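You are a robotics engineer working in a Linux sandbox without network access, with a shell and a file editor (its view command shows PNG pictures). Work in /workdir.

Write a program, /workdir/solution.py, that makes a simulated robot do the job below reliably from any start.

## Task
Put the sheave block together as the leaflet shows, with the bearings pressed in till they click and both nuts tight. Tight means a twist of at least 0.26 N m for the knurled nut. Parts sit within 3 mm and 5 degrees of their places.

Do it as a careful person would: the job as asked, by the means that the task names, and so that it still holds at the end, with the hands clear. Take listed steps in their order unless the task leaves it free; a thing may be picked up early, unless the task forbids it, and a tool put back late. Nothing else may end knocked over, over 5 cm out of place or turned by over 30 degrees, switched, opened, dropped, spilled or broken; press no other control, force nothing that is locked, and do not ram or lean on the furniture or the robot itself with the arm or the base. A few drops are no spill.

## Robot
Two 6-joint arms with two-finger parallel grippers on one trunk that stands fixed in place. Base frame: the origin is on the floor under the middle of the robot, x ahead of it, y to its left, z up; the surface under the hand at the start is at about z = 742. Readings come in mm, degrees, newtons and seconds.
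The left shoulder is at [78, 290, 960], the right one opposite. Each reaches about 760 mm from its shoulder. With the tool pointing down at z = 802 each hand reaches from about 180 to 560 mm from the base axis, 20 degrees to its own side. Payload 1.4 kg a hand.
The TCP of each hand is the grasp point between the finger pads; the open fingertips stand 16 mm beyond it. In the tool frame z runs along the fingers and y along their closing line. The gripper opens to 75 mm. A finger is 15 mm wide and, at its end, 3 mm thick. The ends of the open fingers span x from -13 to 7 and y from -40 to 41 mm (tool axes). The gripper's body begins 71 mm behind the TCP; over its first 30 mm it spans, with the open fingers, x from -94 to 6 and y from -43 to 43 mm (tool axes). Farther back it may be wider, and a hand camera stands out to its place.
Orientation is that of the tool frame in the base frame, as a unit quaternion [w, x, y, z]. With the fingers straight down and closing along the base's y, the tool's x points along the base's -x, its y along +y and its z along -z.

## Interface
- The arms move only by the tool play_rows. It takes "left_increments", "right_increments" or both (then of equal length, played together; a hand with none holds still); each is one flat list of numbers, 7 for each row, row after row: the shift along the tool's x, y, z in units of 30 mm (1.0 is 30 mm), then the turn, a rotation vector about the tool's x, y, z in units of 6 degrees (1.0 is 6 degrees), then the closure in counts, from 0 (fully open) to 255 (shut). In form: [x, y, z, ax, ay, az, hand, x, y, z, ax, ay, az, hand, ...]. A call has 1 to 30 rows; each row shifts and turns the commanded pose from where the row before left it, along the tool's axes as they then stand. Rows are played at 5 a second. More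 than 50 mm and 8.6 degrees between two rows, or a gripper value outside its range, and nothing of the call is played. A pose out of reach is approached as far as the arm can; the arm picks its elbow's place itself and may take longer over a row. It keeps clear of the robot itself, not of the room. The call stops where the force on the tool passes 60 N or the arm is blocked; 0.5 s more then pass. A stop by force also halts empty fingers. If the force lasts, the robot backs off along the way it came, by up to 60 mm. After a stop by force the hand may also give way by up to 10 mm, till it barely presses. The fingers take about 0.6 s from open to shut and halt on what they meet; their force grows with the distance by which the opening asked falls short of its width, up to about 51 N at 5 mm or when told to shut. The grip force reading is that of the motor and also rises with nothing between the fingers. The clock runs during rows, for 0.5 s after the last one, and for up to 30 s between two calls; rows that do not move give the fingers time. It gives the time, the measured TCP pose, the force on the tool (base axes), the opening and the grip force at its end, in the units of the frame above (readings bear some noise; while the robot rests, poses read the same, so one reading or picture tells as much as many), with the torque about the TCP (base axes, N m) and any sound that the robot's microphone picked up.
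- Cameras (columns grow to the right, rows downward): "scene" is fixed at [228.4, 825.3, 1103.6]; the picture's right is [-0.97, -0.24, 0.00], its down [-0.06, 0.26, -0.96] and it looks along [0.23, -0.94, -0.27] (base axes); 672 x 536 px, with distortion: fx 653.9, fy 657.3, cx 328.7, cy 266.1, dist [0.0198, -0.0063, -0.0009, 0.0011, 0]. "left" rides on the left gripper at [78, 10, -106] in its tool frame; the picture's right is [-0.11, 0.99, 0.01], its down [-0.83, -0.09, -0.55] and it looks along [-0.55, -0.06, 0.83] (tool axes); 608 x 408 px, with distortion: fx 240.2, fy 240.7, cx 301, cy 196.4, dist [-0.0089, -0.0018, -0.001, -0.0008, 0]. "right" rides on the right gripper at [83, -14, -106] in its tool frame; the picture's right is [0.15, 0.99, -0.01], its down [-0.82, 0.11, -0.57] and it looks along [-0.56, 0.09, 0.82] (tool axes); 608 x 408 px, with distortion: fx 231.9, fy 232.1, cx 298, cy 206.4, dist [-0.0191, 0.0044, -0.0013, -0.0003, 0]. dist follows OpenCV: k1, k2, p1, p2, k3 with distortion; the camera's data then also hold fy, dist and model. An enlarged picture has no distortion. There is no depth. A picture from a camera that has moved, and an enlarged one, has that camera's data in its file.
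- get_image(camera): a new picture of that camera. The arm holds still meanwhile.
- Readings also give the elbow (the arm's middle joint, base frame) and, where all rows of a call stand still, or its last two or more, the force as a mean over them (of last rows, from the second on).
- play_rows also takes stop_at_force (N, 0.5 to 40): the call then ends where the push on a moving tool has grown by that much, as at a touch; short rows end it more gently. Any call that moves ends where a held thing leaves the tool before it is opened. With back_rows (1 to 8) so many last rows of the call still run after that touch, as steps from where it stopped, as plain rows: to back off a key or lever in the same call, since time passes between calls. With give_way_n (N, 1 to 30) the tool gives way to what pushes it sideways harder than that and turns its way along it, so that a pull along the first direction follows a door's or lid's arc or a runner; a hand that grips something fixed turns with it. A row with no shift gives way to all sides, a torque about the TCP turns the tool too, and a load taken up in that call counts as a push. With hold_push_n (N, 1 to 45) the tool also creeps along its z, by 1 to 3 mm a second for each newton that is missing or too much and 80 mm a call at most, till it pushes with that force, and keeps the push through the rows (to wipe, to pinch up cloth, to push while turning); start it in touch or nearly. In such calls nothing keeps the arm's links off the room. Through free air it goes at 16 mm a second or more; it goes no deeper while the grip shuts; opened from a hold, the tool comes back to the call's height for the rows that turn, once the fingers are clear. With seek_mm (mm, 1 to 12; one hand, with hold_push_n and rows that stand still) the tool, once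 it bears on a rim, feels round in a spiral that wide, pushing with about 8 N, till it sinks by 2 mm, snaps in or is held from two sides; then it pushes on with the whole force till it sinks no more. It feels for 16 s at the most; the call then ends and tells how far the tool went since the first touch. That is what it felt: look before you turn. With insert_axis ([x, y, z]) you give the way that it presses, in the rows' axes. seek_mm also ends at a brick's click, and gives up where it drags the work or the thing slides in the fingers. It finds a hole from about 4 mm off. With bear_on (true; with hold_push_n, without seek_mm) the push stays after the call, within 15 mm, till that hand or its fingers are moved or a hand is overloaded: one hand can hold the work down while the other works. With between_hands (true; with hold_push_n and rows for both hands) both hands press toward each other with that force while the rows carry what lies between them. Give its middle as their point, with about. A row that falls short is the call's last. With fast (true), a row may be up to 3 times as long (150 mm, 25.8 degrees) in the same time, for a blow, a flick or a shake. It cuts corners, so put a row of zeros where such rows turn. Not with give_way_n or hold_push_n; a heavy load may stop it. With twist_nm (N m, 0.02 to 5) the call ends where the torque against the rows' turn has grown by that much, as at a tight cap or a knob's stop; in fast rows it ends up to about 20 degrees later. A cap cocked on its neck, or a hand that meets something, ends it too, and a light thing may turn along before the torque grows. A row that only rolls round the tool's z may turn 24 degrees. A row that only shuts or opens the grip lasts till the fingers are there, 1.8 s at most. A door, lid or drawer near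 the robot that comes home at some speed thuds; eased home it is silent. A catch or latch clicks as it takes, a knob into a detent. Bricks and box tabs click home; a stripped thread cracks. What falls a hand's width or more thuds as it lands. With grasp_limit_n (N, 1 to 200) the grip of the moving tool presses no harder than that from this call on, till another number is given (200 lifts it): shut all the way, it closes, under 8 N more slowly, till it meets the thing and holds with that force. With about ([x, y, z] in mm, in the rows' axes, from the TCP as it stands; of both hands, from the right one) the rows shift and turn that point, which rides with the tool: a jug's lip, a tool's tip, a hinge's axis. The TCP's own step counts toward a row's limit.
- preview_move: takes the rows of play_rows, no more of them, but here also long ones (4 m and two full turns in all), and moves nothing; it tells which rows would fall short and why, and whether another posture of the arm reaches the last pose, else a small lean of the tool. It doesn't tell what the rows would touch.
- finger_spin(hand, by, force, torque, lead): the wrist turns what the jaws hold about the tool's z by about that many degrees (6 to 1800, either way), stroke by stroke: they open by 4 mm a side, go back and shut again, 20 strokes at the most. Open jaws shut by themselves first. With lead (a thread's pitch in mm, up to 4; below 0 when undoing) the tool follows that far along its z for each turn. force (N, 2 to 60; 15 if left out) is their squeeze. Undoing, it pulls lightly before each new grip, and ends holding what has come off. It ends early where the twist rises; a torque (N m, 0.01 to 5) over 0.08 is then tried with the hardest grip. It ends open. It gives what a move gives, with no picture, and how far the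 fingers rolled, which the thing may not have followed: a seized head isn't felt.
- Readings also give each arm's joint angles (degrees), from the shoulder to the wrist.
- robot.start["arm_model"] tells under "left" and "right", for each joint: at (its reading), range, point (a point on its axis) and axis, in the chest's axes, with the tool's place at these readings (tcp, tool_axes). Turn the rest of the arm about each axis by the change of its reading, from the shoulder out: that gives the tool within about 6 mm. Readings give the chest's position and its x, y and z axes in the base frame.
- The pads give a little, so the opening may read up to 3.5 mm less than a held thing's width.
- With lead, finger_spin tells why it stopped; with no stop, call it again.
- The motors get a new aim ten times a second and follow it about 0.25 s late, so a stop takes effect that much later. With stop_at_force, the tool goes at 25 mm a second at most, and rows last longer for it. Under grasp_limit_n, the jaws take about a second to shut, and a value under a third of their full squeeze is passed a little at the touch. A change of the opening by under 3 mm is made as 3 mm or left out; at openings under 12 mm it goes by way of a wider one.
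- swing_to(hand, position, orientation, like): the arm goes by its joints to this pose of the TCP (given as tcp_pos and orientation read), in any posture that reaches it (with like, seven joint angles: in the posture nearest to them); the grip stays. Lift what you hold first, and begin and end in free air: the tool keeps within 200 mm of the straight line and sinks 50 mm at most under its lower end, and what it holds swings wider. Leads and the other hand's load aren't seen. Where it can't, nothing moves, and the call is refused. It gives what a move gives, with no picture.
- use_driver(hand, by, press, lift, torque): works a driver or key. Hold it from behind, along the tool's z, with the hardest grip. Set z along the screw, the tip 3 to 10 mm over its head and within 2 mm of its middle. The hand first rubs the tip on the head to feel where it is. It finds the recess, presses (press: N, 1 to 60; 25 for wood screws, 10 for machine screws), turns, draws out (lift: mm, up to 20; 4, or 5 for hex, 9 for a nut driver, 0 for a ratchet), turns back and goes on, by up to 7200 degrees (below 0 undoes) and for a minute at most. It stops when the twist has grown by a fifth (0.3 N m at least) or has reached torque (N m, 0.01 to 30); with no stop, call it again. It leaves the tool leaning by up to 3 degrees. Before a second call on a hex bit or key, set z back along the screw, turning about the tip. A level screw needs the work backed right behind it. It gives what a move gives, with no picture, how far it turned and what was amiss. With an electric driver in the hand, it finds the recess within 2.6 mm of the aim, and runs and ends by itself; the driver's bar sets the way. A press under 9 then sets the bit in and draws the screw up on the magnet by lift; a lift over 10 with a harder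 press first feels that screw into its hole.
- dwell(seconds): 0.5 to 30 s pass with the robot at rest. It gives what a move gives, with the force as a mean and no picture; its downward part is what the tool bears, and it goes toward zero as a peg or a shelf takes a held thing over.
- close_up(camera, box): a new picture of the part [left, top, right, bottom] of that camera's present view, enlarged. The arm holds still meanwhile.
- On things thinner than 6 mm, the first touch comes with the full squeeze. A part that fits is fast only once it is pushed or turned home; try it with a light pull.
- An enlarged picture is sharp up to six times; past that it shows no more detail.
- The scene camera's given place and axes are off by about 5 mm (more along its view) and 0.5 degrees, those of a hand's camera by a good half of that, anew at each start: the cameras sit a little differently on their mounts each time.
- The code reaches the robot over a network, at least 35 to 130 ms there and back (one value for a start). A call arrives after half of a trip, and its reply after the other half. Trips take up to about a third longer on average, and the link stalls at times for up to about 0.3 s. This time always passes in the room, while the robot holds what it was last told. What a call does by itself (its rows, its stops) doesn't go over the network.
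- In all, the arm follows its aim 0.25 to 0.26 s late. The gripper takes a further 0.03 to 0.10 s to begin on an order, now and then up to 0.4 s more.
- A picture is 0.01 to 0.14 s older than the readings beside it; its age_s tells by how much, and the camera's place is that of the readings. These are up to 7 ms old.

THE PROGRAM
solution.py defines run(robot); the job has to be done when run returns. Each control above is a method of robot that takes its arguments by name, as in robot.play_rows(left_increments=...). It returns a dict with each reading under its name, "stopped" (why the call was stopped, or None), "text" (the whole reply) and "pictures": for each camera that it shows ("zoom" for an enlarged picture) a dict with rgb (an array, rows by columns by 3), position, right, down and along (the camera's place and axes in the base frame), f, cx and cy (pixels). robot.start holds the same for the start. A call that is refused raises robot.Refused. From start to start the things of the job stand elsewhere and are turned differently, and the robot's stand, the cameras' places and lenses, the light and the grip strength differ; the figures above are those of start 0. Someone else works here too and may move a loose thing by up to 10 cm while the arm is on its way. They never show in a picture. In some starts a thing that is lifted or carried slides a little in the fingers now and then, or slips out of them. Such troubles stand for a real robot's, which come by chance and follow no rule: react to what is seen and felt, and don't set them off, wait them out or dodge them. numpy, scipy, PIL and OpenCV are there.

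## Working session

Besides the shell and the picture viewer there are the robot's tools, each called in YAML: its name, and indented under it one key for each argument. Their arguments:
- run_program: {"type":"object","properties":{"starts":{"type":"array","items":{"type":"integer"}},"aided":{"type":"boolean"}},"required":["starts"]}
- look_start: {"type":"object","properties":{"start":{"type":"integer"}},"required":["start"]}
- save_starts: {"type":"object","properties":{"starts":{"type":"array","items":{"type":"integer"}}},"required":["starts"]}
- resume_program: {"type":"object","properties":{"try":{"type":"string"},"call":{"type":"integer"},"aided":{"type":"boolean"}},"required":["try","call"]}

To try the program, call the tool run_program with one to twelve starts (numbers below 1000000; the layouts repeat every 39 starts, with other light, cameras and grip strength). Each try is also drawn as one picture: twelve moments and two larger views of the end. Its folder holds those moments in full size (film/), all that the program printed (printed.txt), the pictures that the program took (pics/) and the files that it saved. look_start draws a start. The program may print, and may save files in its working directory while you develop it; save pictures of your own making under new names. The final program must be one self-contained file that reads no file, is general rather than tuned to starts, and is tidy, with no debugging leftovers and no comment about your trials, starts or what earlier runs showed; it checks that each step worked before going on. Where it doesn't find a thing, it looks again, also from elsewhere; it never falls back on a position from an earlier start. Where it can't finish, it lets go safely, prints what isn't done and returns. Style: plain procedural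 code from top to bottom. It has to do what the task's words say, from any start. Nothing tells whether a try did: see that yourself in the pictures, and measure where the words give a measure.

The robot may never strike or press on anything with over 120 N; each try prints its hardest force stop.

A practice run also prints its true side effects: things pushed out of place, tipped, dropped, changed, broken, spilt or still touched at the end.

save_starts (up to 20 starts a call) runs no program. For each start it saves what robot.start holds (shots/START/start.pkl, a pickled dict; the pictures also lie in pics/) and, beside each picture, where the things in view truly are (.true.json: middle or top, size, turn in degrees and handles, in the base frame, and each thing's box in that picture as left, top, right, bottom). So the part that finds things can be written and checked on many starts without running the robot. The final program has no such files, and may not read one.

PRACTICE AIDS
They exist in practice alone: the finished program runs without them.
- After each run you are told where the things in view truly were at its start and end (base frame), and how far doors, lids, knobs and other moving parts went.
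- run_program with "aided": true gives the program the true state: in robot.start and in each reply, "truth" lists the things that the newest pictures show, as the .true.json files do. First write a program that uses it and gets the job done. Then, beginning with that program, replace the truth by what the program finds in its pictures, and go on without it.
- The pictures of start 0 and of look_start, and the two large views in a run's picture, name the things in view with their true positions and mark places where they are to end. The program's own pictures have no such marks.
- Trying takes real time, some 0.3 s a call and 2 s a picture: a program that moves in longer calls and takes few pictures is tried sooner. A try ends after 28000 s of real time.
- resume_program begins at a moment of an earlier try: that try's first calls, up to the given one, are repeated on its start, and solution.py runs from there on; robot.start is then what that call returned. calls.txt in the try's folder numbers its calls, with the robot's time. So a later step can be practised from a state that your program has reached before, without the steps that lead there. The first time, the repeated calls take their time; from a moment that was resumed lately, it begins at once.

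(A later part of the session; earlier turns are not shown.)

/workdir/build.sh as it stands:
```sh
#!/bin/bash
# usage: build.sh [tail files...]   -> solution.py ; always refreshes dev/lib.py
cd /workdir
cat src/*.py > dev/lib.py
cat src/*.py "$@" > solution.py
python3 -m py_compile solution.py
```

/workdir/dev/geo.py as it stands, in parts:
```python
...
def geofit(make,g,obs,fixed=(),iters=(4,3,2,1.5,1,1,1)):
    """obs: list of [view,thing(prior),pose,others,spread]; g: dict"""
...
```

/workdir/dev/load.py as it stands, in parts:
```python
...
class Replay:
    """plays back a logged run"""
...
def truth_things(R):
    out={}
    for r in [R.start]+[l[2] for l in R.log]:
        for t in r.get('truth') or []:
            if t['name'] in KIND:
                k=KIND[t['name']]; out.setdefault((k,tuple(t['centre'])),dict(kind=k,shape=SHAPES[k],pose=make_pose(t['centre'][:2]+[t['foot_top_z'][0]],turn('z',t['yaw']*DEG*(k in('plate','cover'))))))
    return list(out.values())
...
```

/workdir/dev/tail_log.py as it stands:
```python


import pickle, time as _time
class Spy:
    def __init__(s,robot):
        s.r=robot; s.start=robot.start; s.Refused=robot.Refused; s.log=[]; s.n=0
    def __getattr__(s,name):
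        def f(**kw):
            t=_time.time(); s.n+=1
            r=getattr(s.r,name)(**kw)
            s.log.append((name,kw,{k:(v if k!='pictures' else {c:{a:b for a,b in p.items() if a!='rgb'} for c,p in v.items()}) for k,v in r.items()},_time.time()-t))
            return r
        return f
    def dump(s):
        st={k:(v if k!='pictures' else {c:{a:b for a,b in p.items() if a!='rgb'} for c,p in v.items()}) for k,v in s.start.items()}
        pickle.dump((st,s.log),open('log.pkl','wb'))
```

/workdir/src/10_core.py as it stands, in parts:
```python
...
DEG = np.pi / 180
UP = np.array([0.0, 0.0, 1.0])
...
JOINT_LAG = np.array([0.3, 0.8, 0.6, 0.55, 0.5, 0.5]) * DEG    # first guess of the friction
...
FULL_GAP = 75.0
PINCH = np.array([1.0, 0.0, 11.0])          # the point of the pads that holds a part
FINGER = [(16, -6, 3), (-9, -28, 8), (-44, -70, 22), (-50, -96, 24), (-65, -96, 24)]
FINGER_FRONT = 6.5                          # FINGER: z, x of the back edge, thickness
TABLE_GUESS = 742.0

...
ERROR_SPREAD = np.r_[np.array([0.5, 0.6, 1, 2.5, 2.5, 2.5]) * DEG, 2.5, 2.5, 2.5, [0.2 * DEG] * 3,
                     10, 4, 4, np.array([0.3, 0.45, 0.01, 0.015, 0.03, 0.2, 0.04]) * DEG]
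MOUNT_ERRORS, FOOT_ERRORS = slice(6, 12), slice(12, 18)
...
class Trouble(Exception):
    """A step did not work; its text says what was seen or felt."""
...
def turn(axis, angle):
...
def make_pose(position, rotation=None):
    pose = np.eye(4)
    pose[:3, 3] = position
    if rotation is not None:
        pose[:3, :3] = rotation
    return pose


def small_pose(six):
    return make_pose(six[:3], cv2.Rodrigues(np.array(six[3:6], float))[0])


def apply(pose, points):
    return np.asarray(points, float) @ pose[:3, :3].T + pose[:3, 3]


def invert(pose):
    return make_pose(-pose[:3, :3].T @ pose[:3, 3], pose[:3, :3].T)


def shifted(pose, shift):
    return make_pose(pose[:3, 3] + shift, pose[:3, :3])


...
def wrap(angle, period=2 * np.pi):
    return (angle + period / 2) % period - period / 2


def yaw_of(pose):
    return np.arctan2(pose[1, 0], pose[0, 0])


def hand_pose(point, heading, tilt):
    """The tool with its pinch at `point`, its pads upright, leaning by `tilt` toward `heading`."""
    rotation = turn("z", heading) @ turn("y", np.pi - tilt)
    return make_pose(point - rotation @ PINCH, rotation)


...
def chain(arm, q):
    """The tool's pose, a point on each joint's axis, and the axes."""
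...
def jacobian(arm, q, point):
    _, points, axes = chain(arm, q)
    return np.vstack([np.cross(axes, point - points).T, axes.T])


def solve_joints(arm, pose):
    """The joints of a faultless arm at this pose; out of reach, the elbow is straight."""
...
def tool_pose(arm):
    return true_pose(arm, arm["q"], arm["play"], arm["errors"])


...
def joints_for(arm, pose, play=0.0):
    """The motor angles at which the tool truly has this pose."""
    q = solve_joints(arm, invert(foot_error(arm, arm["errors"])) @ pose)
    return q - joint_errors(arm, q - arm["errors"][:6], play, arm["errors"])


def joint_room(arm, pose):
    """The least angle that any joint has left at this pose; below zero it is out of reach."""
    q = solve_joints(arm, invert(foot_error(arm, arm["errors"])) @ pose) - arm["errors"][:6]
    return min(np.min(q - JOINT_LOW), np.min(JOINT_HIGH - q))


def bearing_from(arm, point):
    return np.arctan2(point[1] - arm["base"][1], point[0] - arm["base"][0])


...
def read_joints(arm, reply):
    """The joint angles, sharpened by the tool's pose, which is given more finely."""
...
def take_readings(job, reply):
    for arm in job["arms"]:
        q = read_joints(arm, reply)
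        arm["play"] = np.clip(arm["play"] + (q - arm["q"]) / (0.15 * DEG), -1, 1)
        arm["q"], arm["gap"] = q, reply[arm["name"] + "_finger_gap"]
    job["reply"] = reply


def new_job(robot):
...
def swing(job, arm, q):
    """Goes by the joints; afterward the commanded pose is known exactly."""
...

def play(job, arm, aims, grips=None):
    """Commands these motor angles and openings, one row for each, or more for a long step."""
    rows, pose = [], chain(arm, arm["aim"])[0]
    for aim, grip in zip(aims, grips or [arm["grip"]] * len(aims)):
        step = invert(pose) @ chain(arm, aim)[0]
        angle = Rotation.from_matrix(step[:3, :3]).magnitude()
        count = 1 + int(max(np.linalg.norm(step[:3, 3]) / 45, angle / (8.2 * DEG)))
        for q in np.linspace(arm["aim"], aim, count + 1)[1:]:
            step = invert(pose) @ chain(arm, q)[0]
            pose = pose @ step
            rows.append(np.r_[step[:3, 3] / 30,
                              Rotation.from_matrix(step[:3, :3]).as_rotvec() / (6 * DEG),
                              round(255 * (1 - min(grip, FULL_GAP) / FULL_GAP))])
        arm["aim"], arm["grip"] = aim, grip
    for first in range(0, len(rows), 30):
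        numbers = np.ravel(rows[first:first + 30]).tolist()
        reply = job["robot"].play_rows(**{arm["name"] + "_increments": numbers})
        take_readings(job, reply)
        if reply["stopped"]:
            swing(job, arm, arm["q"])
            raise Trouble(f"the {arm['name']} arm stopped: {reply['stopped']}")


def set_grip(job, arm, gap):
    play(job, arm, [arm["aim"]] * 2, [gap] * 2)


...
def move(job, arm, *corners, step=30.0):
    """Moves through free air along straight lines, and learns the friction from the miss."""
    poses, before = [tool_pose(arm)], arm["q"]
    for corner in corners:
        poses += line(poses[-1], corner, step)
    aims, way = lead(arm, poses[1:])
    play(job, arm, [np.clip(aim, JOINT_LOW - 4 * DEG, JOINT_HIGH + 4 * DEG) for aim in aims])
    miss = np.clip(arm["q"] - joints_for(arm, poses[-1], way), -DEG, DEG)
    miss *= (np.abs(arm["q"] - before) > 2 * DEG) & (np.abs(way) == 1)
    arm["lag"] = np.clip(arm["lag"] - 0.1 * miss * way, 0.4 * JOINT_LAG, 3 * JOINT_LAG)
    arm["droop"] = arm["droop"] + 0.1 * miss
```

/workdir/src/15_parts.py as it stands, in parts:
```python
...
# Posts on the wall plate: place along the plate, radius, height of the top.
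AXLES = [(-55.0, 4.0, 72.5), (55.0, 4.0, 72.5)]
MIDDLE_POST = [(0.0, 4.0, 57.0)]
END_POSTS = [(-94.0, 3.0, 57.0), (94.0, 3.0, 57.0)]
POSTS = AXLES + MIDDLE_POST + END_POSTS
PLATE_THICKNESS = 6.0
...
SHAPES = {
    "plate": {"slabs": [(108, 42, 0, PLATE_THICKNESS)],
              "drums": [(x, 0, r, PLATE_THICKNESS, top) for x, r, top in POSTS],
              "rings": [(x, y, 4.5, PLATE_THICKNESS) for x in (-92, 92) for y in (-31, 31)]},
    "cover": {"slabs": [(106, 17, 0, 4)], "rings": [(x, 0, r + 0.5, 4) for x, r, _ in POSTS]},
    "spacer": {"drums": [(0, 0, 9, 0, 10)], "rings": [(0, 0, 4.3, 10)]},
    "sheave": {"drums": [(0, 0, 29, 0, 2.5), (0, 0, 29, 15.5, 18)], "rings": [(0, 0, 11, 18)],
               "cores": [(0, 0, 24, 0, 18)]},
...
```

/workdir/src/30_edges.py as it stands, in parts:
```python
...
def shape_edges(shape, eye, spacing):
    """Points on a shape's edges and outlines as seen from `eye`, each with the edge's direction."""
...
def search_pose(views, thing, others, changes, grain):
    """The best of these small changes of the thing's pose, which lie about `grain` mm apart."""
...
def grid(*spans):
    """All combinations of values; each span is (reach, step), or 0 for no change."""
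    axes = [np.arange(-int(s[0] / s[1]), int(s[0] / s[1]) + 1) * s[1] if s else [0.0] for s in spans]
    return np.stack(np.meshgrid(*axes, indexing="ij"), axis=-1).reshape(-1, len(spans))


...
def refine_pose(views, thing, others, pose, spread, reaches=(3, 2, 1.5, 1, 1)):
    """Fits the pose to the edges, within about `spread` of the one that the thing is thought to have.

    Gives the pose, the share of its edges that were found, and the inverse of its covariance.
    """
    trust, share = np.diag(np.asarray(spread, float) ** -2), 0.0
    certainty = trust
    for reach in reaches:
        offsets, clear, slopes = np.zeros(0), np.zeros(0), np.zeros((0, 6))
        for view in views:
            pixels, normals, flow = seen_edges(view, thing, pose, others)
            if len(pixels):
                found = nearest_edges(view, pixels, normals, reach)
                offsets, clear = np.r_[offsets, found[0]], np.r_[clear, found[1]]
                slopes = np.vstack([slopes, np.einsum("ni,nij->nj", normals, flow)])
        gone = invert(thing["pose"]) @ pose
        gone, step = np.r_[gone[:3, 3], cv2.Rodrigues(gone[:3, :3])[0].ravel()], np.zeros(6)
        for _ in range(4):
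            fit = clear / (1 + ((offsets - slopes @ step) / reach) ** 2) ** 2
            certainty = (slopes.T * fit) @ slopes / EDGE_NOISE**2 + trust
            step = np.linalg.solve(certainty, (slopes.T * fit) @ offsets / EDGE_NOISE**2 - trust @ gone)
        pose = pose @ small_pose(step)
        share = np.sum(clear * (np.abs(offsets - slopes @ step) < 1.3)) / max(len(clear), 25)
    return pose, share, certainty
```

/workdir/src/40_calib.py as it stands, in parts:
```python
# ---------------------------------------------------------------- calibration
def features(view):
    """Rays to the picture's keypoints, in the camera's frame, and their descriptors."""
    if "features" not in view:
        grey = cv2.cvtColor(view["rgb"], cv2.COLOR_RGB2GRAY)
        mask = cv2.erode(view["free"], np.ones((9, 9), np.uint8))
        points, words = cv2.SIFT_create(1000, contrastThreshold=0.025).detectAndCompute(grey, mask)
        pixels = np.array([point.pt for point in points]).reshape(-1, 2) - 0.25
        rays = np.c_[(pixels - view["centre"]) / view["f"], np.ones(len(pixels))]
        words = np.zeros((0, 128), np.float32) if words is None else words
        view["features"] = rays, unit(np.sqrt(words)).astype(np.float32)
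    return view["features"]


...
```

View /workdir/v/a.png

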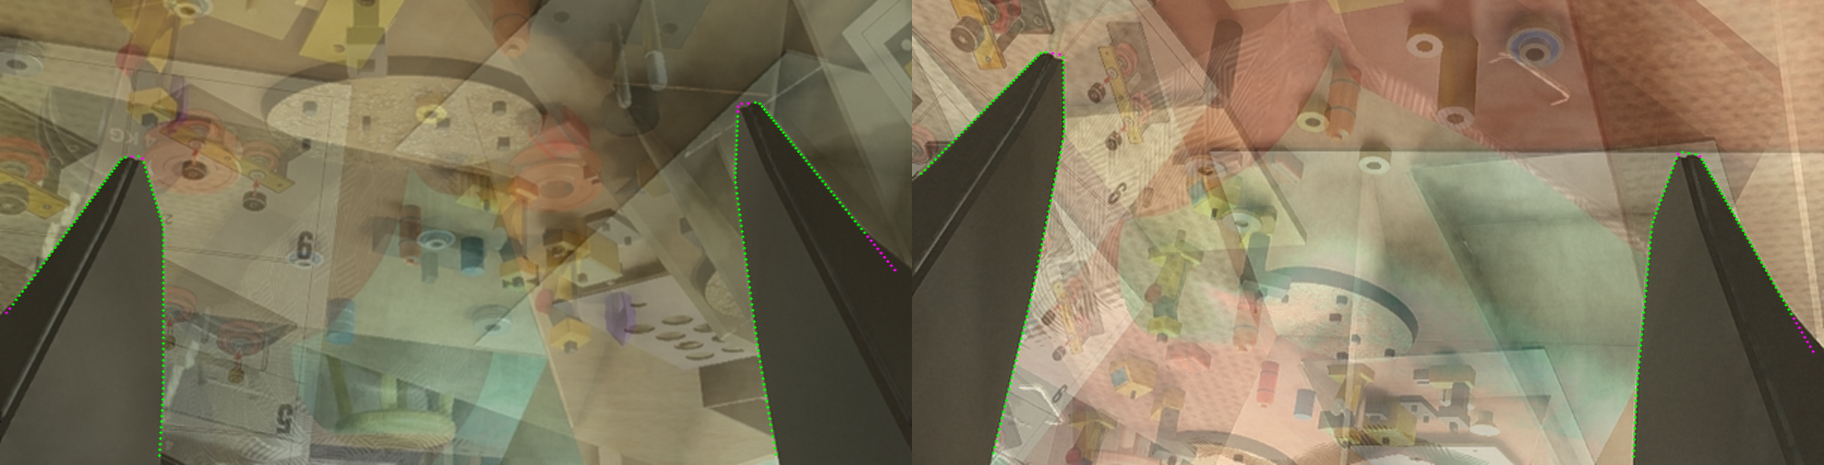

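```bash
cd /workdir
python3 - <<'EOF'
p='src/10_core.py'; s=open(p).read()
s=s.replace('''PINCH = np.array([1.0, 0.0, 11.0])  ''','''PINCH = np.array([2.0, 0.0, 11.0])  ''')
s=s.replace('''FINGER = [(16, -6, 3), (-9, -28, 8), (-44, -70, 22), (-50, -96, 24), (-65, -96, 24)]
FINGER_FRONT = 6.5                          # FINGER: z, x of the back edge, thickness
''','''# A finger from its tip back, in the tool frame: z, x of the back edge, thickness.
FINGER = [(16, -4.3, 2.5), (0, -18.5, 5.3), (-13, -26.2, 7.6), (-26, -33.8, 13), (-44, -70, 22),
          (-50, -96, 24), (-65, -96, 24)]
FINGER_FRONT = 7.1
''')
open(p,'w').write(s)
p='src/15_parts.py'; s=open(p).read()
s=s.replace("55.0, 4.0, 72.5","54.0, 4.0, 72.5").replace("57.0","55.5")
s=s.replace('''(108, 42, 0, PLATE_THICKNESS)],
              "drums": [(x, 0, r, PLATE_THICKNESS, top) for x, r, top in POSTS],
              "rings": [(x, y, 4.5, PLATE_THICKNESS) for x in (-92, 92) for y in (-31, 31)]},''','''(107.8, 41.8, 0, PLATE_THICKNESS)],
              "drums": [(x, 0, r, PLATE_THICKNESS, top - 1) for x, r, top in POSTS],
              "rings": [(x, y, 4.45, PLATE_THICKNESS) for x in (-92, 92) for y in (-29, 29)]},''')
s=s.replace("r + 0.5, 4)","r + 0.3, 4)").replace("4.3, ","4.15, ").replace("(0, 0, 29, 0, 2.5), (0, 0, 29, 15.5, 18)","(0, 0, 29, 0, 2), (0, 0, 29, 16, 18)")
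s=s.replace('''"rings": [(0, 0, 4.15, 16)]''','''"rings": [(0, 0, 4.15, 16), (0, 0, 10.5, 12)]''')
s=s.rstrip()+'''
# How a part is held: its width between the pads, and the pinch's height over its foot.
GRIPS = {"spacer": (18, 8.5), "sheave": (58, 14), "bearing": (26, 11), "pillar": (18, 38),
         "roller": (14, 38), "cover": (34, 3), "washer": (24, 3), "nut": (32, 9)}


'''
open(p,'w').write(s)
p='src/40_calib.py'; s=open(p).read()
s=s.replace('''def features(view):''','''def find_fingertips(arm, views):
    """Finds how the camera sits on the hand, from pictures of the open fingers on varied grounds."""
    view = dict(views[0], rgb=np.uint8(np.mean([v["rgb"] for v in views], axis=0)),
                free=views[0]["filled"])
    outline = ([(back, 0, z) for z, back, _ in FINGER[3::-1]] + [(FINGER_FRONT, 0, FINGER[0][0])]
               + [(FINGER_FRONT, thick, z) for z, _, thick in FINGER[:3]])
    lines = [[(x, side * (view["gap"] / 2 + y), z) for x, y, z in ends]
             for side in (-1, 1) for ends in zip(outline, outline[1:])]
    fingers = {"shape": {"lines": lines}, "pose": view["tool"]}
    pose = search_pose([view], fingers, [], grid((14, 0.5), (10, 0.5), 0, 0, 0, 0), 1.5)
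    pose, share, certainty = refine_pose([view], fingers, [], pose, ERROR_SPREAD[MOUNT_ERRORS],
                                         (8, 6, 4, 3, 2, 1.5, 1, 1))
    if share < 0.5:
        raise Trouble(f"the {arm['name']} camera does not show the fingertips")

    def mount_error(change):
        return six_of(invert(arm["mount"]) @ invert(pose @ small_pose(change)) @ view["camera"])

    found = mount_error(np.zeros(6))
    back = np.linalg.inv([(mount_error(nudge) - found) / 1e-4 for nudge in np.eye(6) * 1e-4])
    arm["errors"][MOUNT_ERRORS] = arm["prior"][0][MOUNT_ERRORS] = found
    arm["prior"][1][MOUNT_ERRORS, MOUNT_ERRORS] = back @ certainty @ back.T
    arm["blur"] = 0.004


def features(view):''')
open(p,'w').write(s)
p='src/10_core.py'; s=open(p).read()
s=s.replace('''def apply(pose''','''def six_of(pose):
    return np.r_[pose[:3, 3], Rotation.from_matrix(pose[:3, :3]).as_rotvec()]


def apply(pose''')
s=s.replace('''def play(job, arm, aims, grips=None):''','''def play(job, arm, aims, grips=None, **options):''')
s=s.replace('''play_rows(**{arm["name"] + "_increments": numbers})''','''play_rows(**{arm["name"] + "_increments": numbers}, **options)''')
s=s.replace('''def set_grip(job, arm, gap):
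    play(job, arm, [arm["aim"]] * 2, [gap] * 2)''','''def set_grip(job, arm, gap, **options):
    play(job, arm, [arm["aim"]] * 2, [gap] * 2, **options)''')
s=s.replace('''for aim in aims])
    miss''','''for aim in aims + aims[-1:]])
    miss''')
open(p,'w').write(s)
p='src/30_edges.py'; s=open(p).read()
s=s.replace('''        gone = invert(thing["pose"]) @ pose
        gone, step = np.r_[gone[:3, 3], cv2.Rodrigues(gone[:3, :3])[0].ravel()], np.zeros(6)
''','''        gone, step = six_of(invert(thing["pose"]) @ pose), np.zeros(6)
''')
open(p,'w').write(s)
EOF
cat > src/50_plan.py <<'EOF'
# ---------------------------------------------------------------- choosing how to hold a part
def obstacles(job, place, *leave_out):
    """Points on all that stands near this place."""
    points = [job["clutter"]]
    for thing in job["things"]:
        if not any(thing is other for other in leave_out):
            points.append(apply(thing["pose"], shape_edges(thing["shape"], (0, 999, 0), 4)[:, :3]))
    points = np.vstack(points)
    return points[np.linalg.norm(points[:, :2] - place[:2], axis=1) < 260]


def clearance(job, arm, tool, gaps, points):
    """The hand's distance from these points, while the opening goes from one gap to the other."""
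    x, y, z = apply(invert(tool), points).T
    levels, backs, thicks = np.array(FINGER[::-1]).T
    eye = arm["mount"][:3, 3]
    outside = np.array([
        [np.maximum(0.75 * (np.interp(z, levels, backs) - x), x - FINGER_FRONT),
         np.maximum(gaps[0] / 2 - abs(y), abs(y) - gaps[1] / 2 - np.interp(z, levels, thicks)),
         np.maximum(z - levels[-1], levels[0] - z)],
        [abs(x + 44) - 54, abs(y) - 47, abs(z + 95) - 38],
        [np.hypot(x + 44, y) - 80, -99 + 0 * y, abs(z + 180) - 55],
        [abs(x - eye[0] / 2) - eye[0] / 2, abs(y - eye[1]) - 12, abs(z - eye[2] + 10) - 15],
        [np.sqrt((x - eye[0] - 6) ** 2 + (y - eye[1]) ** 2 + (z - eye[2] + 10) ** 2) - 25,
         -99 + 0 * y, -99 + 0 * y]])
    distances = np.linalg.norm(np.maximum(outside, 0), axis=1) + np.minimum(outside.max(axis=1), 0)
    return distances.min(initial=apply(tool, eye)[2] - 25 - job["table"])


def opening_for(thing):
    return min(GRIPS[thing["kind"]][0] + 12, FULL_GAP - 2)


def grip_pose(thing, pose, heading, tilt, along=0.0):
    return hand_pose(apply(pose, [along, 0, GRIPS[thing["kind"]][1]]), heading, tilt)


def best_heading(job, arm, thing, pose, tilt, along, points):
    """The cost of the best way to hold the thing at this pose with this tilt, and its heading."""
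    bearing, best = bearing_from(arm, pose[:3, 3]), (np.inf, 0.0)
    headings = bearing + np.arange(-105, 106, 15) * DEG
    if thing["kind"] == "cover":
        headings = wrap(yaw_of(pose) + np.array([0, np.pi]))
    for heading in headings[np.argsort(abs(headings - bearing))]:
        tool = grip_pose(thing, pose, heading, tilt, along)
        above = shifted(tool, (job["table"] + CARRY_HEIGHT - pose[2, 3]) * UP)
        room = min(joint_room(arm, tool), joint_room(arm, above))
        cost = 0.5 * abs(heading - bearing) + 3 * np.exp(-room / (5 * DEG))
        if room > 0 and cost < best[0]:
            gaps = GRIPS[thing["kind"]][0], opening_for(thing)
            free = min(clearance(job, arm, at, gaps, points) for at in (tool, above))
            if free > 1:
                best = min(best, (cost + 10 * np.exp(-free / 3), heading))
    return best


def plan_carry(job, thing, goal, arms=None):
    """The cheapest way to take the thing from where it is to the goal with one hand."""
    ends = [(pose, obstacles(job, pose[:3, 3], thing)) for pose in (thing["pose"], goal)]
    best = {"cost": np.inf}
    for arm in arms or job["arms"]:
        for tilt in TILTS:
            for along in (0, -15, 15, -27, 27) if thing["kind"] == "cover" else (0,):
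                cost = ((tilt - TILTS[0]) / (14 * DEG)) ** 2 + abs(along) / 15
                if cost < best["cost"]:
                    take, put = (best_heading(job, arm, thing, pose, tilt, along, points)
                                 for pose, points in ends)
                    if cost + take[0] + put[0] < best["cost"]:
                        best = {"cost": cost + take[0] + put[0], "arm": arm, "tilt": tilt,
                                "along": along, "take": take[1], "put": put[1], "thing": thing}
    return best


EOF
cat >> src/15_parts.py <<'EOF'
# The leaflet's steps: the kind of part, its posts, and the height of its foot when it is home.
STEPS = [("spacer", AXLES, 6), ("sheave", AXLES, 16), ("bearing", AXLES, 24), ("spacer", AXLES, 40),
         ("pillar", MIDDLE_POST, 6), ("roller", END_POSTS, 6), ("cover", MIDDLE_POST, 51),
         ("washer", AXLES, 55), ("nut", AXLES, 58)]
CARRY_HEIGHT = 88.0                         # of a carried part's foot, over the table
TILTS = np.array([14, 20, 7, 26, 0, 31, 36, 40]) * DEG     # of the hand, the best first


EOF
./build.sh dev/tail_log.py dev/tail_survey.py
cat > dev/t23.py <<'EOF'
from load import *
import json,time
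for s in range(39):
    class R: start=pickle.load(open('/workdir/shots/%d/start.pkl'%s,'rb')); log=[]
    tr=[]
    for f in glob.glob('/workdir/shots/%d/**/*.true.json'%s,recursive=True):
        j=json.load(open(f)); tr+=j if isinstance(j,list) else [x for v in j.values() if isinstance(v,list) for x in v]
    R.start['truth']=tr
    job=new_job(R); T=job['things']=truth_things(R); job['clutter']=np.zeros((0,3))
    plate=[t for t in T if t['kind']=='plate'][0]; job['table']=plate['pose'][2,3]; out=[];t0=time.time()
    for kind,posts,z in STEPS:
        posts=list(posts)
        while posts:
            c=[(plan_carry(job,t,plate['pose']@make_pose([p[0],0,z])),t,p) for t in T if t['kind']==kind and 'seat' not in t for p in posts]
            if not c: out.append('?'); break
            pl,t,p=min(c,key=lambda x:x[0]['cost']); posts.remove(p); t['seat']=1; t['pose']=plate['pose']@make_pose([p[0],0,z])
            out.append(kind[:2]+('XX' if pl['cost']>99 else pl['arm']['name'][0].upper()+'%d'%round(pl['tilt']/DEG))+('(%.0f,%d)'%(pl['cost'],pl['along']) if kind=='cover' and pl['cost']<99 else ''))
    print(s,' '.join(out))
EOF
cd dev; time python3 t23.py
```

```text
0 spL14 spR14 shR14 shR20 beR14 beR20 spL14 spR26 piL20 roL14 roL31 coL14(2,0) waL14 waL26 nuR14 ?
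1 spR14 spL14 shR14 shR31 beL14 beL14 spR14 spR26 piL26 roL14 roL20 coL14(2,0) waL14 waL14 nuR14 ?
2 spR14 spL14 shR14 shR26 beL14 beR14 spR14 spR26 piL14 roL14 roL20 coL14(2,0) waL14 waL14 nuL14 ?
3 spR26 spR31 shR26 shR31 beR26 beL31 spL26 spR31 piR31 roL26 roXX coXX waL31 waL40 nuR26 ?
4 spR14 spR14 shR20 shR40 beR14 beR14 spR14 spR14 piR14 roR14 roR14 coR14(2,0) waR14 waR14 nuR20 ?
5 spR20 spL31 shR26 shR36 beR20 beL31 spR31 spL31 piL36 roR20 roL31 coR36(5,15) waL31 waL40 nuL31 ?
6 spL14 spL14 shL31 shL40 beL14 beL20 spR26 spR40 piL14 roL14 roL14 coL14(2,0) waL14 waL14 nuL14 ?
7 spR14 spR26 shR14 shR26 beR14 beR26 spR26 spL26 piR26 roR26 roL26 coR20(2,0) waL26 waL40 nuR14 ?
8 spL14 spL20 shL26 shR40 beL14 beL20 spL14 spR26 piL14 roL14 roL26 coL14(1,0) waL14 waL20 nuL14 ?
9 spL14 spL20 shR20 shR31 beR20 beL14 spL14 spL20 piL20 roL14 roL31 coL20(2,0) waL14 waL26 nuL14 ?
10 spR20 spL20 shR20 shR31 beR20 beR26 spL20 spR40 piR26 roR20 roL20 coL36(5,0) waL26 waL40 nuR20 ?
11 spR14 spL14 shR14 shR26 beR14 beR26 spR14 spL14 piL20 roL14 roR26 coL26(2,0) waL14 waL26 nuL14 ?
12 spL14 spL20 shR20 shR31 beL14 beR20 spL14 spL20 piL14 roL14 roL26 coL14(1,0) waL14 waL20 nuR20 ?
13 spR26 spL31 shR26 shR40 beR26 beL31 spL31 spR40 piL36 roR26 roL40 coR40(6,15) waL31 waL40 nuR26 ?
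14 spR14 spL14 shR14 shR31 beL14 beR14 spR14 spL14 piL14 roL14 roL26 coL14(2,0) waL14 waL20 nuR14 ?
15 spL14 spR14 shR14 shR20 beR14 beL14 spR14 spR20 piL20 roL14 roR14 coR20(2,0) waL14 waL31 nuR14 ?
16 spR20 spR26 shR20 shR26 beR20 beR26 spL26 spL40 piL31 roL20 roR31 coR26(3,0) waL26 waL40 nuL26 ?
17 spR14 spR20 shR14 shR20 beL20 beR26 spL14 spL26 piR26 roL14 roL36 coR14(2,0) waL14 waL31 nuR14 ?
18 spL20 spR31 shL36 shR36 beL26 beR31 spL20 spR26 piL26 roL14 roXX coL26(3,0) waL20 waL36 nuL20 ?
19 spL20 spR20 shR14 shR26 beR14 beL20 spL20 spL26 piL20 roR14 roL20 coR14(1,0) waL20 waL26 nuR14 ?
20 spR14 spL20 shR14 shR26 beR14 beL20 spL20 spL26 piL26 roR20 roL20 coR20(1,0) waL20 waL26 nuR14 ?
21 spR14 spL14 shR14 shL14 beR14 beL14 spL14 spL20 piL20 roL14 roR20 coR14(2,0) waL14 waL26 nuR14 ?
22 spL14 spR14 shL20 shR14 beR14 beR14 spL14 spR7 piR20 roL14 roL36 coR14(2,0) waL14 waL31 nuR14 ?
23 spL14 spL14 shR20 shL20 beL14 beR31 spL14 spR31 piL14 roL14 roL20 coL14(2,0) waL14 waL14 nuR26 ?
24 spR14 spR20 shR14 shR20 beR14 beL20 spR14 spL20 piL26 roL14 roR40 coR14(2,0) waL20 waL31 nuR14 ?
25 spR14 spL14 shR14 shR20 beR14 beL14 spL14 spR20 piL20 roL14 roL26 coR14(1,0) waL14 waL20 nuR14 ?
26 spL14 spR14 shR20 shR31 beL14 beR14 spL14 spL26 piL20 roL14 roL31 coR26(2,0) waL14 waL26 nuL14 ?
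27 spR20 spL20 shR20 shR26 beR20 beR26 spL20 spR36 piR26 roL14 roL40 coR26(3,0) waL20 waL31 nuR14 ?
28 spR14 spL20 shR14 shR26 beR14 beL20 spR14 spL20 piL31 roL20 roXX coR20(2,0) waL20 waL36 nuL20 ?
29 spR26 spR31 shR26 shR36 beR26 beL36 spL36 spXX piR36 roR26 roL31 coXX waL36 waXX nuL36 ?
30 spR14 spL20 shR14 shR26 beR14 beR26 spL20 spR14 piL26 roL20 roL31 coR20(2,0) waL20 waL26 nuR14 ?
31 spR14 spL20 shR14 shL31 beR14 beL20 spL20 spL26 piL26 roL14 roL36 coR26(2,0) waL20 waL26 nuR14 ?
32 spR14 spR26 shR14 shR14 beR14 beR14 spL20 spR26 piL26 roL14 roR20 coR14(2,0) waL20 waL36 nuR14 ?
33 spR20 spL20 shR20 shL31 beL20 beR20 spL14 spR20 piL20 roR14 roL20 coR31(3,0) waL14 waL20 nuR20 ?
34 spR14 spR14 shR14 shR14 beR14 beR26 spR14 spL26 piR20 roL20 roR20 coR14(2,0) waL26 waR40 nuR14 ?
35 spR14 spL20 shR14 shL20 beR14 beL20 spR14 spL14 piL20 roL20 roL20 coR26(2,0) waL14 waL14 nuL14 ?
36 spL14 spR20 shR14 shR20 beR14 beR20 spL14 spR20 piL20 roR14 roL14 coR14(2,0) waL14 waL26 nuR14 ?
37 spR14 spR14 shL14 shR14 beR14 beL14 spL14 spR7 piL20 roL14 roL36 coR14(2,0) waL14 waL31 nuR14 ?
38 spR20 spL26 shR31 shR36 beR20 beXX spR20 spL26 piL31 roR26 roL26 coR36(5,0) waL26 waL36 nuL36 ?
real	2m25.350s
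user	2m23.324s
sys	0m1.798s
```

```bash
cd /workdir && cat > dev/tail_x1.py <<'EOF'
def run(robot):
    np.set_printoptions(precision=2,suppress=True,linewidth=150)
    robot=Spy(robot); job=new_job(robot); arm=job['arms'][0]; rng=np.random.default_rng(1)
    swing(job,job['arms'][1],joints_for(job['arms'][1],hand_pose(np.array([290,-330,1050]),0,.3)))
    P=np.array([450,20,880.]); T0=hand_pose(P,bearing_from(arm,P),20*DEG)
    move(job,arm,shifted(T0,[-60,60,60])); move(job,arm,T0)
    Rz=turn('z',bearing_from(arm,P))
    def err(T): return (apply(tool_pose(arm),PINCH)-apply(T,PINCH))@Rz
    for name,amps,rep in (('r1',np.linspace(2.2,.6,12),1),('r1b',np.linspace(3.5,.6,20),1),('r2',np.linspace(1.6,.5,12),2)):
        E=[];Q=[]
        for k in range(8):
            T=shifted(T0,rng.uniform(-3,3,3)); q=joints_for(arm,T)
            play(job,arm,[q+JOINT_LAG*np.array([1,1,-1,1,1,1])*a*(-1)**i for i,a in enumerate(amps) for _ in range(rep)]+[q])
            arm['play']=np.zeros(6); E.append(err(T)); Q.append(arm['q']-q)
        print(name,np.mean(E,0),np.std(E,0),np.mean(Q,0)/DEG,np.std(Q,0)/DEG)
    H=[];D=[]
    for k in range(8):
        T=shifted(T0,rng.uniform(-3,3,3)); move(job,arm,shifted(T,[0,0,15]),T,step=5); h=[]
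        for i in range(6):
            e=apply(T,PINCH)-apply(tool_pose(arm),PINCH); h.append(np.linalg.norm(e[:2]))
            if h[-1]<.3: break
            d=np.zeros(6); d[3:5]=np.linalg.solve(jacobian(arm,arm['q'],apply(chain(arm,arm['q'])[0],PINCH))[:2,3:5],e[:2])
            s=np.sign(d)*(abs(d)>.04*DEG)
            aim=np.where(s==0,arm['aim'],s*np.maximum(s*(arm['aim']+.8*d),s*(arm['q']+d+.8*s*arm['lag']-arm['droop'])))
            play(job,arm,[aim]*2)
        print(np.array(h),err(T),end=' ')
        move(job,arm,shifted(tool_pose(arm),[0,0,-3]),step=1); print(err(T),end=' ')
        move(job,arm,shifted(tool_pose(arm),[0,0,-3]),step=1); print(err(T))
    robot.dump()
EOF
./build.sh dev/tail_log.py dev/tail_x1.py
```

```text
(no output)
```

run_program:
  starts: [0,1,2]

```text
start 0: the program ran to its end; ended at 205 s after 86 calls; force stops 0; side effects: none; picture: runs/009_start0/film.png
truly, at the start (base frame, mm): pulley wall plate middle [467.0, -6.0, 778.0], turned -85.0 degrees; cover plate middle [352.0, -48.0, 756.0], turned -97.0 degrees; steel pillar middle [366.0, 241.0, 765.0], turned -61.0 degrees; brass spacer middle [543.0, 3.0, 747.0], turned 37.0 degrees; brass spacer middle [378.0, 120.0, 747.0], turned -159.0 degrees; pulley sheave middle [282.0, -273.0, 751.0], turned 160.0 degrees; keeper roller middle [299.0, 81.0, 764.0], turned -18.0 degrees; thick washer middle [515.0, 295.0, 759.0], turned -133.0 degrees; brass spacer middle [405.0, -195.0, 747.0], turned 60.0 degrees; brass spacer middle [389.0, 190.0, 747.0], turned -15.0 degrees; pulley sheave middle [499.0, -243.0, 751.0], turned 178.0 degrees; keeper roller middle [441.0, 140.0, 764.0], turned 18.0 degrees; thick washer middle [500.0, 233.0,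 759.0], turned -120.0 degrees; flanged bearing middle [370.0, -381.0, 750.0], turned 72.0 degrees; knurled nut middle [516.0, -169.0, 749.0], turned 35.0 degrees; flanged bearing middle [449.0, -333.0, 750.0], turned 56.0 degrees
truly, at the end (base frame, mm): pulley wall plate middle [467.0, -6.0, 778.0], turned -85.0 degrees; cover plate middle [352.0, -48.0, 756.0], turned -97.0 degrees; steel pillar middle [366.0, 241.0, 765.0], turned -61.0 degrees; brass spacer middle [543.0, 3.0, 747.0], turned 37.0 degrees; brass spacer middle [378.0, 120.0, 747.0], turned -159.0 degrees; pulley sheave middle [282.0, -273.0, 751.0], turned 160.0 degrees; keeper roller middle [299.0, 81.0, 764.0], turned -18.0 degrees; thick washer middle [515.0, 295.0, 759.0], turned -133.0 degrees; brass spacer middle [405.0, -195.0, 747.0], turned 60.0 degrees; brass spacer middle [389.0, 190.0, 747.0], turned -15.0 degrees; pulley sheave middle [499.0, -243.0, 751.0], turned 178.0 degrees; keeper roller middle [441.0, 140.0, 764.0], turned 18.0 degrees; thick washer middle [500.0, 233.0, 759.0], turned -120.0 degrees; flanged bearing middle [370.0, -381.0, 750.0], turned 72.0 degrees; knurled nut middle [516.0, -169.0, 749.0], turned 35.0 degrees; flanged bearing middle [449.0, -333.0, 750.0], turned 56.0 degrees
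r1 [-1.25 -0.04 -1.45] [1.   0.8  0.65] [ 0.03  0.1   0.12  0.12 -0.08  0.03] [0.11 0.23 0.32 0.17 0.09 0.13]
r1b [-0.44 -0.15 -1.7 ] [1.03 0.48 1.05] [ 0.03  0.2   0.02  0.01 -0.14  0.04] [0.08 0.2  0.32 0.23 0.09 0.09]
r2 [ 0.68  0.23 -0.34] [0.64 0.63 1.35] [ 0.07  0.24 -0.32  0.13 -0.11  0.03] [0.06 0.18 0.22 0.21 0.06 0.06]
[0.14] [ 0.09 -0.11 -2.12] [ 0.07  0.6  -6.6 ] [ -0.34   0.35 -12.56]
[0.2] [-0.15 -0.13 -2.01] [ 0.45 -0.09 -7.17] [  0.94  -0.05 -12.26]
[0.5  0.48 1.22 1.68 1.98 0.6 ] [ 0.51 -0.16 -5.55] [  1.36  -0.04 -10.43] [  2.25  -0.08 -15.67]
[1.36 3.47 1.2  0.35 0.37 0.42] [-3.25  0.36 -9.37] [ -3.93   0.46 -16.96] [ -3.26   0.21 -21.56]
[1.53 0.58 1.22 0.54 0.54 1.65] [-0.22 -0.63 -5.19] [ -0.34  -0.59 -10.98] [ -0.26  -0.51 -15.64]
[1.71 0.55 0.55 0.5  0.76 0.85] [ 0.09  0.07 -5.06] [ -0.69  -0.08 -10.85] [ -1.69   0.06 -18.  ]
[0.79 1.07 0.86 1.09 0.44 0.27] [ 0.27 -0.04 -7.83] [  0.07   0.03 -13.6 ] [  0.38  -0.04 -18.3 ]
[1.38 0.79 1.   1.42 0.73 0.57] [-1.31 -1.21 -6.17] [ -2.05  -1.13 -12.59] [ -3.94  -1.03 -18.86]

start 1: the program ran to its end; ended at 204 s after 88 calls; force stops 0; side effects: none; picture: runs/009_start1/film.png
truly, at the start (base frame, mm): pulley wall plate middle [471.0, 54.0, 768.0], turned -92.0 degrees; cover plate middle [383.0, -41.0, 745.0], turned -89.0 degrees; steel pillar middle [556.0, 23.0, 754.0], turned 23.0 degrees; brass spacer middle [518.0, -138.0, 736.0], turned 149.0 degrees; brass spacer middle [410.0, -246.0, 736.0], turned -10.0 degrees; pulley sheave middle [327.0, -182.0, 740.0], turned -86.0 degrees; keeper roller middle [471.0, 356.0, 762.0], turned -97.0 degrees; thick washer middle [476.0, 314.0, 749.0], turned 82.0 degrees; brass spacer middle [363.0, 218.0, 736.0],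 turned 138.0 degrees; brass spacer middle [365.0, -354.0, 736.0], turned 11.0 degrees; pulley sheave middle [435.0, -182.0, 740.0], turned -167.0 degrees; keeper roller middle [339.0, 118.0, 754.0], turned -83.0 degrees; thick washer middle [487.0, 262.0, 749.0], turned -118.0 degrees; flanged bearing middle [391.0, 285.0, 739.0], turned -177.0 degrees; knurled nut middle [495.0, -243.0, 738.0], turned -82.0 degrees; flanged bearing middle [321.0, 282.0, 739.0], turned -92.0 degrees
truly, at the end (base frame, mm): pulley wall plate middle [471.0, 54.0, 768.0], turned -92.0 degrees; cover plate middle [383.0, -41.0, 745.0], turned -89.0 degrees; steel pillar middle [556.0, 23.0, 754.0], turned 23.0 degrees; brass spacer middle [518.0, -138.0, 736.0], turned 149.0 degrees; brass spacer middle [410.0, -246.0, 736.0], turned -10.0 degrees; pulley sheave middle [327.0, -182.0, 740.0], turned -86.0 degrees; keeper roller middle [471.0, 356.0, 762.0], turned -97.0 degrees; thick washer middle [476.0, 314.0, 749.0], turned 82.0 degrees; brass spacer middle [363.0, 218.0, 736.0], turned 138.0 degrees; brass spacer middle [365.0, -354.0, 736.0], turned 11.0 degrees; pulley sheave middle [435.0, -182.0, 740.0], turned -167.0 degrees; keeper roller middle [339.0, 118.0, 754.0], turned -83.0 degrees; thick washer middle [487.0, 262.0, 749.0], turned -118.0 degrees; flanged bearing middle [391.0, 285.0, 739.0], turned -177.0 degrees; knurled nut middle [495.0, -243.0, 738.0], turned -82.0 degrees; flanged bearing middle [321.0, 282.0, 739.0], turned -92.0 degrees
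r1 [-0.46 -0.13 -1.68] [0.9  0.46 1.29] [ 0.05  0.22 -0.02  0.05 -0.18  0.01] [0.06 0.18 0.21 0.15 0.09 0.1 ]
r1b [-0.01  0.19 -0.73] [0.78 0.55 0.76] [ 0.11  0.21 -0.21  0.17 -0.22  0.06] [0.08 0.11 0.18 0.18 0.12 0.09]
r2 [ 0.17  0.15 -0.77] [0.61 0.52 0.62] [ 0.1   0.22 -0.21  0.13 -0.22  0.03] [0.07 0.07 0.18 0.21 0.05 0.08]
[1.4  3.49 0.64 1.25 1.29 0.79] [ 0.   -0.25 -3.48] [ 0.33 -0.35 -7.96] [  0.46  -0.39 -11.46]
[0.31 0.31 0.31 0.31 0.52 0.4 ] [-0.23 -0.24 -4.14] [ 0.38 -0.14 -8.  ] [  0.71  -0.09 -11.32]
[1.57 1.84 0.49 0.26] [-0.03 -0.25 -5.24] [ 0.07 -0.14 -8.54] [  0.95  -0.17 -10.73]
[0.9  1.24 1.14 0.64 1.3  0.92] [-0.1  -0.23 -5.66] [ 0.54 -0.15 -9.65] [  0.63  -0.19 -13.93]
[0.94 2.64 1.14 0.98 0.79 2.7 ] [-0.1  -0.12 -4.79] [ -1.13   0.   -10.72] [ -1.46   0.04 -14.5 ]
[0.23] [-0.23  0.01 -1.71] [-0.93  0.14 -6.44] [ -1.96  -0.18 -11.09]
[0.68 0.48 0.97 1.16 0.92 1.74] [-1.02 -0.23 -4.71] [-0.59 -0.11 -7.32] [ -1.45  -0.35 -11.38]
[1.32 0.5  0.48 1.36 0.23] [ 0.19 -0.13 -4.92] [ -1.31  -0.15 -10.87] [ -2.65  -0.11 -16.54]

start 2: the program ran to its end; ended at 206 s after 89 calls; force stops 0; side effects: none; picture: runs/009_start2/film.png
truly, at the start (base frame, mm): pulley wall plate middle [453.0, 49.0, 783.0], turned -79.0 degrees; cover plate middle [316.0, 6.0, 761.0], turned 80.0 degrees; steel pillar middle [311.0, 236.0, 770.0], turned -112.0 degrees; brass spacer middle [458.0, -90.0, 752.0], turned -156.0 degrees; brass spacer middle [457.0, -344.0, 752.0], turned -19.0 degrees; pulley sheave middle [365.0, -166.0, 756.0], turned -112.0 degrees; keeper roller middle [358.0, 185.0, 769.0], turned 52.0 degrees; thick washer middle [463.0, 313.0, 765.0], turned 103.0 degrees; brass spacer middle [300.0, -307.0, 752.0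], turned -151.0 degrees; brass spacer middle [265.0, -9.0, 752.0], turned 144.0 degrees; pulley sheave middle [433.0, -270.0, 756.0], turned 163.0 degrees; keeper roller middle [508.0, 350.0, 777.0], turned -131.0 degrees; thick washer middle [450.0, 255.0, 765.0], turned 91.0 degrees; flanged bearing middle [266.0, 123.0, 755.0], turned 12.0 degrees; knurled nut middle [369.0, 231.0, 754.0], turned -71.0 degrees; flanged bearing middle [467.0, -208.0, 755.0], turned 89.0 degrees
truly, at the end (base frame, mm): pulley wall plate middle [453.0, 49.0, 783.0], turned -79.0 degrees; cover plate middle [316.0, 6.0, 761.0], turned 80.0 degrees; steel pillar middle [311.0, 236.0, 770.0], turned -112.0 degrees; brass spacer middle [458.0, -90.0, 752.0], turned -156.0 degrees; brass spacer middle [457.0, -344.0, 752.0], turned -19.0 degrees; pulley sheave middle [365.0, -166.0, 756.0], turned -112.0 degrees; keeper roller middle [358.0, 185.0, 769.0], turned 52.0 degrees; thick washer middle [463.0, 313.0, 765.0], turned 103.0 degrees; brass spacer middle [300.0, -307.0, 752.0], turned -151.0 degrees; brass spacer middle [265.0, -9.0, 752.0], turned 144.0 degrees; pulley sheave middle [433.0, -270.0, 756.0], turned 163.0 degrees; keeper roller middle [508.0, 350.0, 777.0], turned -131.0 degrees; thick washer middle [450.0, 255.0, 765.0], turned 91.0 degrees; flanged bearing middle [266.0, 123.0, 755.0], turned 12.0 degrees; knurled nut middle [369.0, 231.0, 754.0], turned -71.0 degrees; flanged bearing middle [467.0, -208.0, 755.0], turned 89.0 degrees
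r1 [-0.67  0.87 -1.25] [0.47 0.42 0.66] [ 0.14  0.2  -0.09  0.19 -0.1   0.01] [0.04 0.12 0.1  0.08 0.09 0.07]
r1b [ 0.14  0.99 -0.91] [0.51 0.52 0.3 ] [ 0.18  0.28 -0.29  0.2  -0.15  0.12] [0.06 0.09 0.15 0.06 0.09 0.08]
r2 [ 0.31  0.95 -1.51] [0.9  0.43 0.6 ] [ 0.19  0.35 -0.28  0.12 -0.2   0.07] [0.05 0.07 0.08 0.19 0.04 0.05]
[0.97 0.8  1.84 2.09 2.15 0.4 ] [ 0.64 -1.   -5.48] [  1.72  -0.91 -10.09] [  2.97  -1.11 -13.1 ]
[1.3  1.17 0.54 0.98 0.33 1.06] [-1.78 -0.13 -3.93] [-1.48 -0.07 -9.74] [ -0.84  -0.26 -13.55]
[1.7  1.9  1.11 0.83 0.9  0.14] [ 0.02  0.14 -5.22] [ 2.04  0.14 -8.35] [  2.4   -0.01 -13.37]
[0.91 2.01 0.82 0.69 0.5  0.47] [-0.4   0.09 -4.97] [ 1.12  0.08 -8.05] [  1.03   0.16 -13.17]
[1.11 0.33 0.38 0.19] [-0.19 -0.01 -4.19] [ 1.39  0.07 -7.81] [  2.06   0.05 -12.13]
[1.28 0.91 1.18 0.59 0.55 0.65] [ 3.48  0.08 -4.85] [ 4.67  0.03 -9.19] [  5.24   0.12 -13.75]
[0.86 0.59 1.34 0.62 0.26] [ 0.21 -0.14 -3.62] [ 0.86 -0.33 -6.9 ] [  1.68  -0.2  -10.5 ]
[1.48 0.43 0.3 ] [-0.29  0.04 -6.29] [  0.19   0.05 -11.44] [  0.44  -0.02 -16.05]
```

```bash
cd /workdir/dev && cat >> load.py <<'EOF'
def track(run,name='left'):
    """list of (call, kw, reply, aims, q) for one arm"""
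    R=Replay(run); job=new_job(R); arm=job['arms'][name=='right']; pose=None; out=[]
    for i,(n,kw,r,dt) in enumerate(R.log):
        aims=[]
        if n=='swing_to' and kw['hand']==name:
            w,x,y,z=kw['orientation']; pose=make_pose(kw['position'],Rotation.from_quat([x,y,z,w]).as_matrix()); aims=[solve_joints(arm,pose)]
        elif n=='play_rows' and name+'_increments' in kw:
            for row in np.reshape(kw[name+'_increments'],(-1,7)):
                pose=pose@small_pose(np.r_[row[:3]*30,row[3:6]*6*DEG]); aims.append(solve_joints(arm,pose))
        elif n=='dwell' and out: aims=out[-1][3][-1:]
        if len(aims): out.append((i+1,kw,r,np.array(aims),read_joints(arm,r)))
    return arm,out
EOF
cat > t24.py <<'EOF'
from load import *
arm,L=track('/workdir/runs/009_start0')
for a,b in list(zip(L,L[1:]))[26:62]:
    print(b[0],'%2d %.1f'%(len(b[3]),b[2]['time']-a[2]['time']),'daim',(b[3][-1]-a[3][-1])[:5]/DEG,'dq',(b[4]-a[4])[:5]/DEG,'lag',(b[3][-1]-b[4])[:5]/DEG)
EOF
python3 t24.py
```

```text
Traceback (most recent call last):
  File "/workdir/dev/t24.py", line 2, in <module>
    arm,L=track('/workdir/runs/009_start0')
          ~~~~~^^^^^^^^^^^^^^^^^^^^^^^^^^^^
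  File "/workdir/dev/load.py", line 105, in track
    pose=pose@small_pose(np.r_[row[:3]*30,row[3:6]*6*DEG]); aims.append(solve_joints(arm,pose))
         ~~~~^~~~~~~~~~~~~~~~~~~~~~~~~~~~~~~~~~~~~~~~~~~~~
ValueError: matmul: Input operand 0 does not have enough dimensions (has 0, gufunc core with signature (n?,k),(k,m?)->(n?,m?) requires 1)
```

```bash
cd /workdir && python3 - <<'EOF'
s=open('dev/tail_x1.py').read()
s=s.replace("move(job,arm,shifted(T0,[-60,60,60])); move(job,arm,T0)","swing(job,arm,joints_for(arm,shifted(T0,[-60,60,60]))); move(job,arm,T0)\n    for t in (.5,2,8): take_readings(job,robot.dwell(seconds=t)); print('creep',(arm['aim']-arm['q'])/DEG)")
s=s.replace("        print(np.array(h),err(T),end=' ')","        H.append(h); D.append([err(T)])").replace("print(err(T),end=' ')","D[-1].append(err(T))").replace("; print(err(T))","; D[-1].append(err(T))")
s=s.replace("    robot.dump()","    print([len(h) for h in H],np.diff(D,axis=1).mean(0).ravel(),np.diff(D,axis=1).std(0).ravel()); robot.dump()")
open('dev/tail_x1.py','w').write(s)
EOF
./build.sh dev/tail_log.py dev/tail_x1.py
```

```text
(no output)
```

run_program:
  starts: [0]

```text
start 0: the program ran to its end; ended at 207 s after 81 calls; force stops 0; side effects: none; picture: runs/010_start0/film.png
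truly, at the start (base frame, mm): pulley wall plate middle [467.0, -6.0, 778.0], turned -85.0 degrees; cover plate middle [352.0, -48.0, 756.0], turned -97.0 degrees; steel pillar middle [366.0, 241.0, 765.0], turned -61.0 degrees; brass spacer middle [543.0, 3.0, 747.0], turned 37.0 degrees; brass spacer middle [378.0, 120.0, 747.0], turned -159.0 degrees; pulley sheave middle [282.0, -273.0, 751.0], turned 160.0 degrees; keeper roller middle [299.0, 81.0, 764.0], turned -18.0 degrees; thick washer middle [515.0, 295.0, 759.0], turned -133.0 degrees; brass spacer middle [405.0, -195.0, 747.0], turned 60.0 degrees; brass spacer middle [389.0, 190.0, 747.0], turned -15.0 degrees; pulley sheave middle [499.0, -243.0, 751.0], turned 178.0 degrees; keeper roller middle [441.0, 140.0, 764.0], turned 18.0 degrees; thick washer middle [500.0, 233.0, 759.0], turned -120.0 degrees; flanged bearing middle [370.0, -381.0, 750.0], turned 72.0 degrees; knurled nut middle [516.0, -169.0, 749.0], turned 35.0 degrees; flanged bearing middle [449.0, -333.0, 750.0], turned 56.0 degrees
truly, at the end (base frame, mm): pulley wall plate middle [467.0, -6.0, 778.0], turned -85.0 degrees; cover plate middle [352.0, -48.0, 756.0], turned -97.0 degrees; steel pillar middle [366.0, 241.0, 765.0], turned -61.0 degrees; brass spacer middle [543.0, 3.0, 747.0], turned 37.0 degrees; brass spacer middle [378.0, 120.0, 747.0], turned -159.0 degrees; pulley sheave middle [282.0, -273.0, 751.0], turned 160.0 degrees; keeper roller middle [299.0, 81.0, 764.0], turned -18.0 degrees; thick washer middle [515.0, 295.0, 759.0], turned -133.0 degrees; brass spacer middle [405.0, -195.0, 747.0], turned 60.0 degrees; brass spacer middle [389.0, 190.0, 747.0], turned -15.0 degrees; pulley sheave middle [499.0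, -243.0, 751.0], turned 178.0 degrees; keeper roller middle [441.0, 140.0, 764.0], turned 18.0 degrees; thick washer middle [500.0, 233.0, 759.0], turned -120.0 degrees; flanged bearing middle [370.0, -381.0, 750.0], turned 72.0 degrees; knurled nut middle [516.0, -169.0, 749.0], turned 35.0 degrees; flanged bearing middle [449.0, -333.0, 750.0], turned 56.0 degrees
creep [-0.26  0.5  -0.16  0.07  0.17  0.23]
creep [-0.26  0.5  -0.16  0.07  0.17  0.23]
creep [-0.26  0.5  -0.16  0.07  0.17  0.23]
r1 [-1.    0.33 -0.52] [1.07 0.9  1.01] [ 0.08  0.    0.08  0.13 -0.11 -0.03] [0.12 0.22 0.31 0.23 0.11 0.13]
r1b [-0.63  0.39 -1.36] [0.91 0.61 1.02] [ 0.1   0.17 -0.02  0.11 -0.14  0.04] [0.08 0.16 0.27 0.23 0.07 0.05]
r2 [-0.23  0.6  -1.28] [0.78 0.52 1.11] [ 0.13  0.27 -0.2   0.19 -0.16  0.02] [0.07 0.16 0.18 0.19 0.04 0.07]
[4, 5, 1, 6, 6, 6, 3, 2] [ 0.62  0.05 -4.43  0.85 -0.06 -3.7 ] [0.55 0.06 1.11 0.63 0.09 0.65]
```

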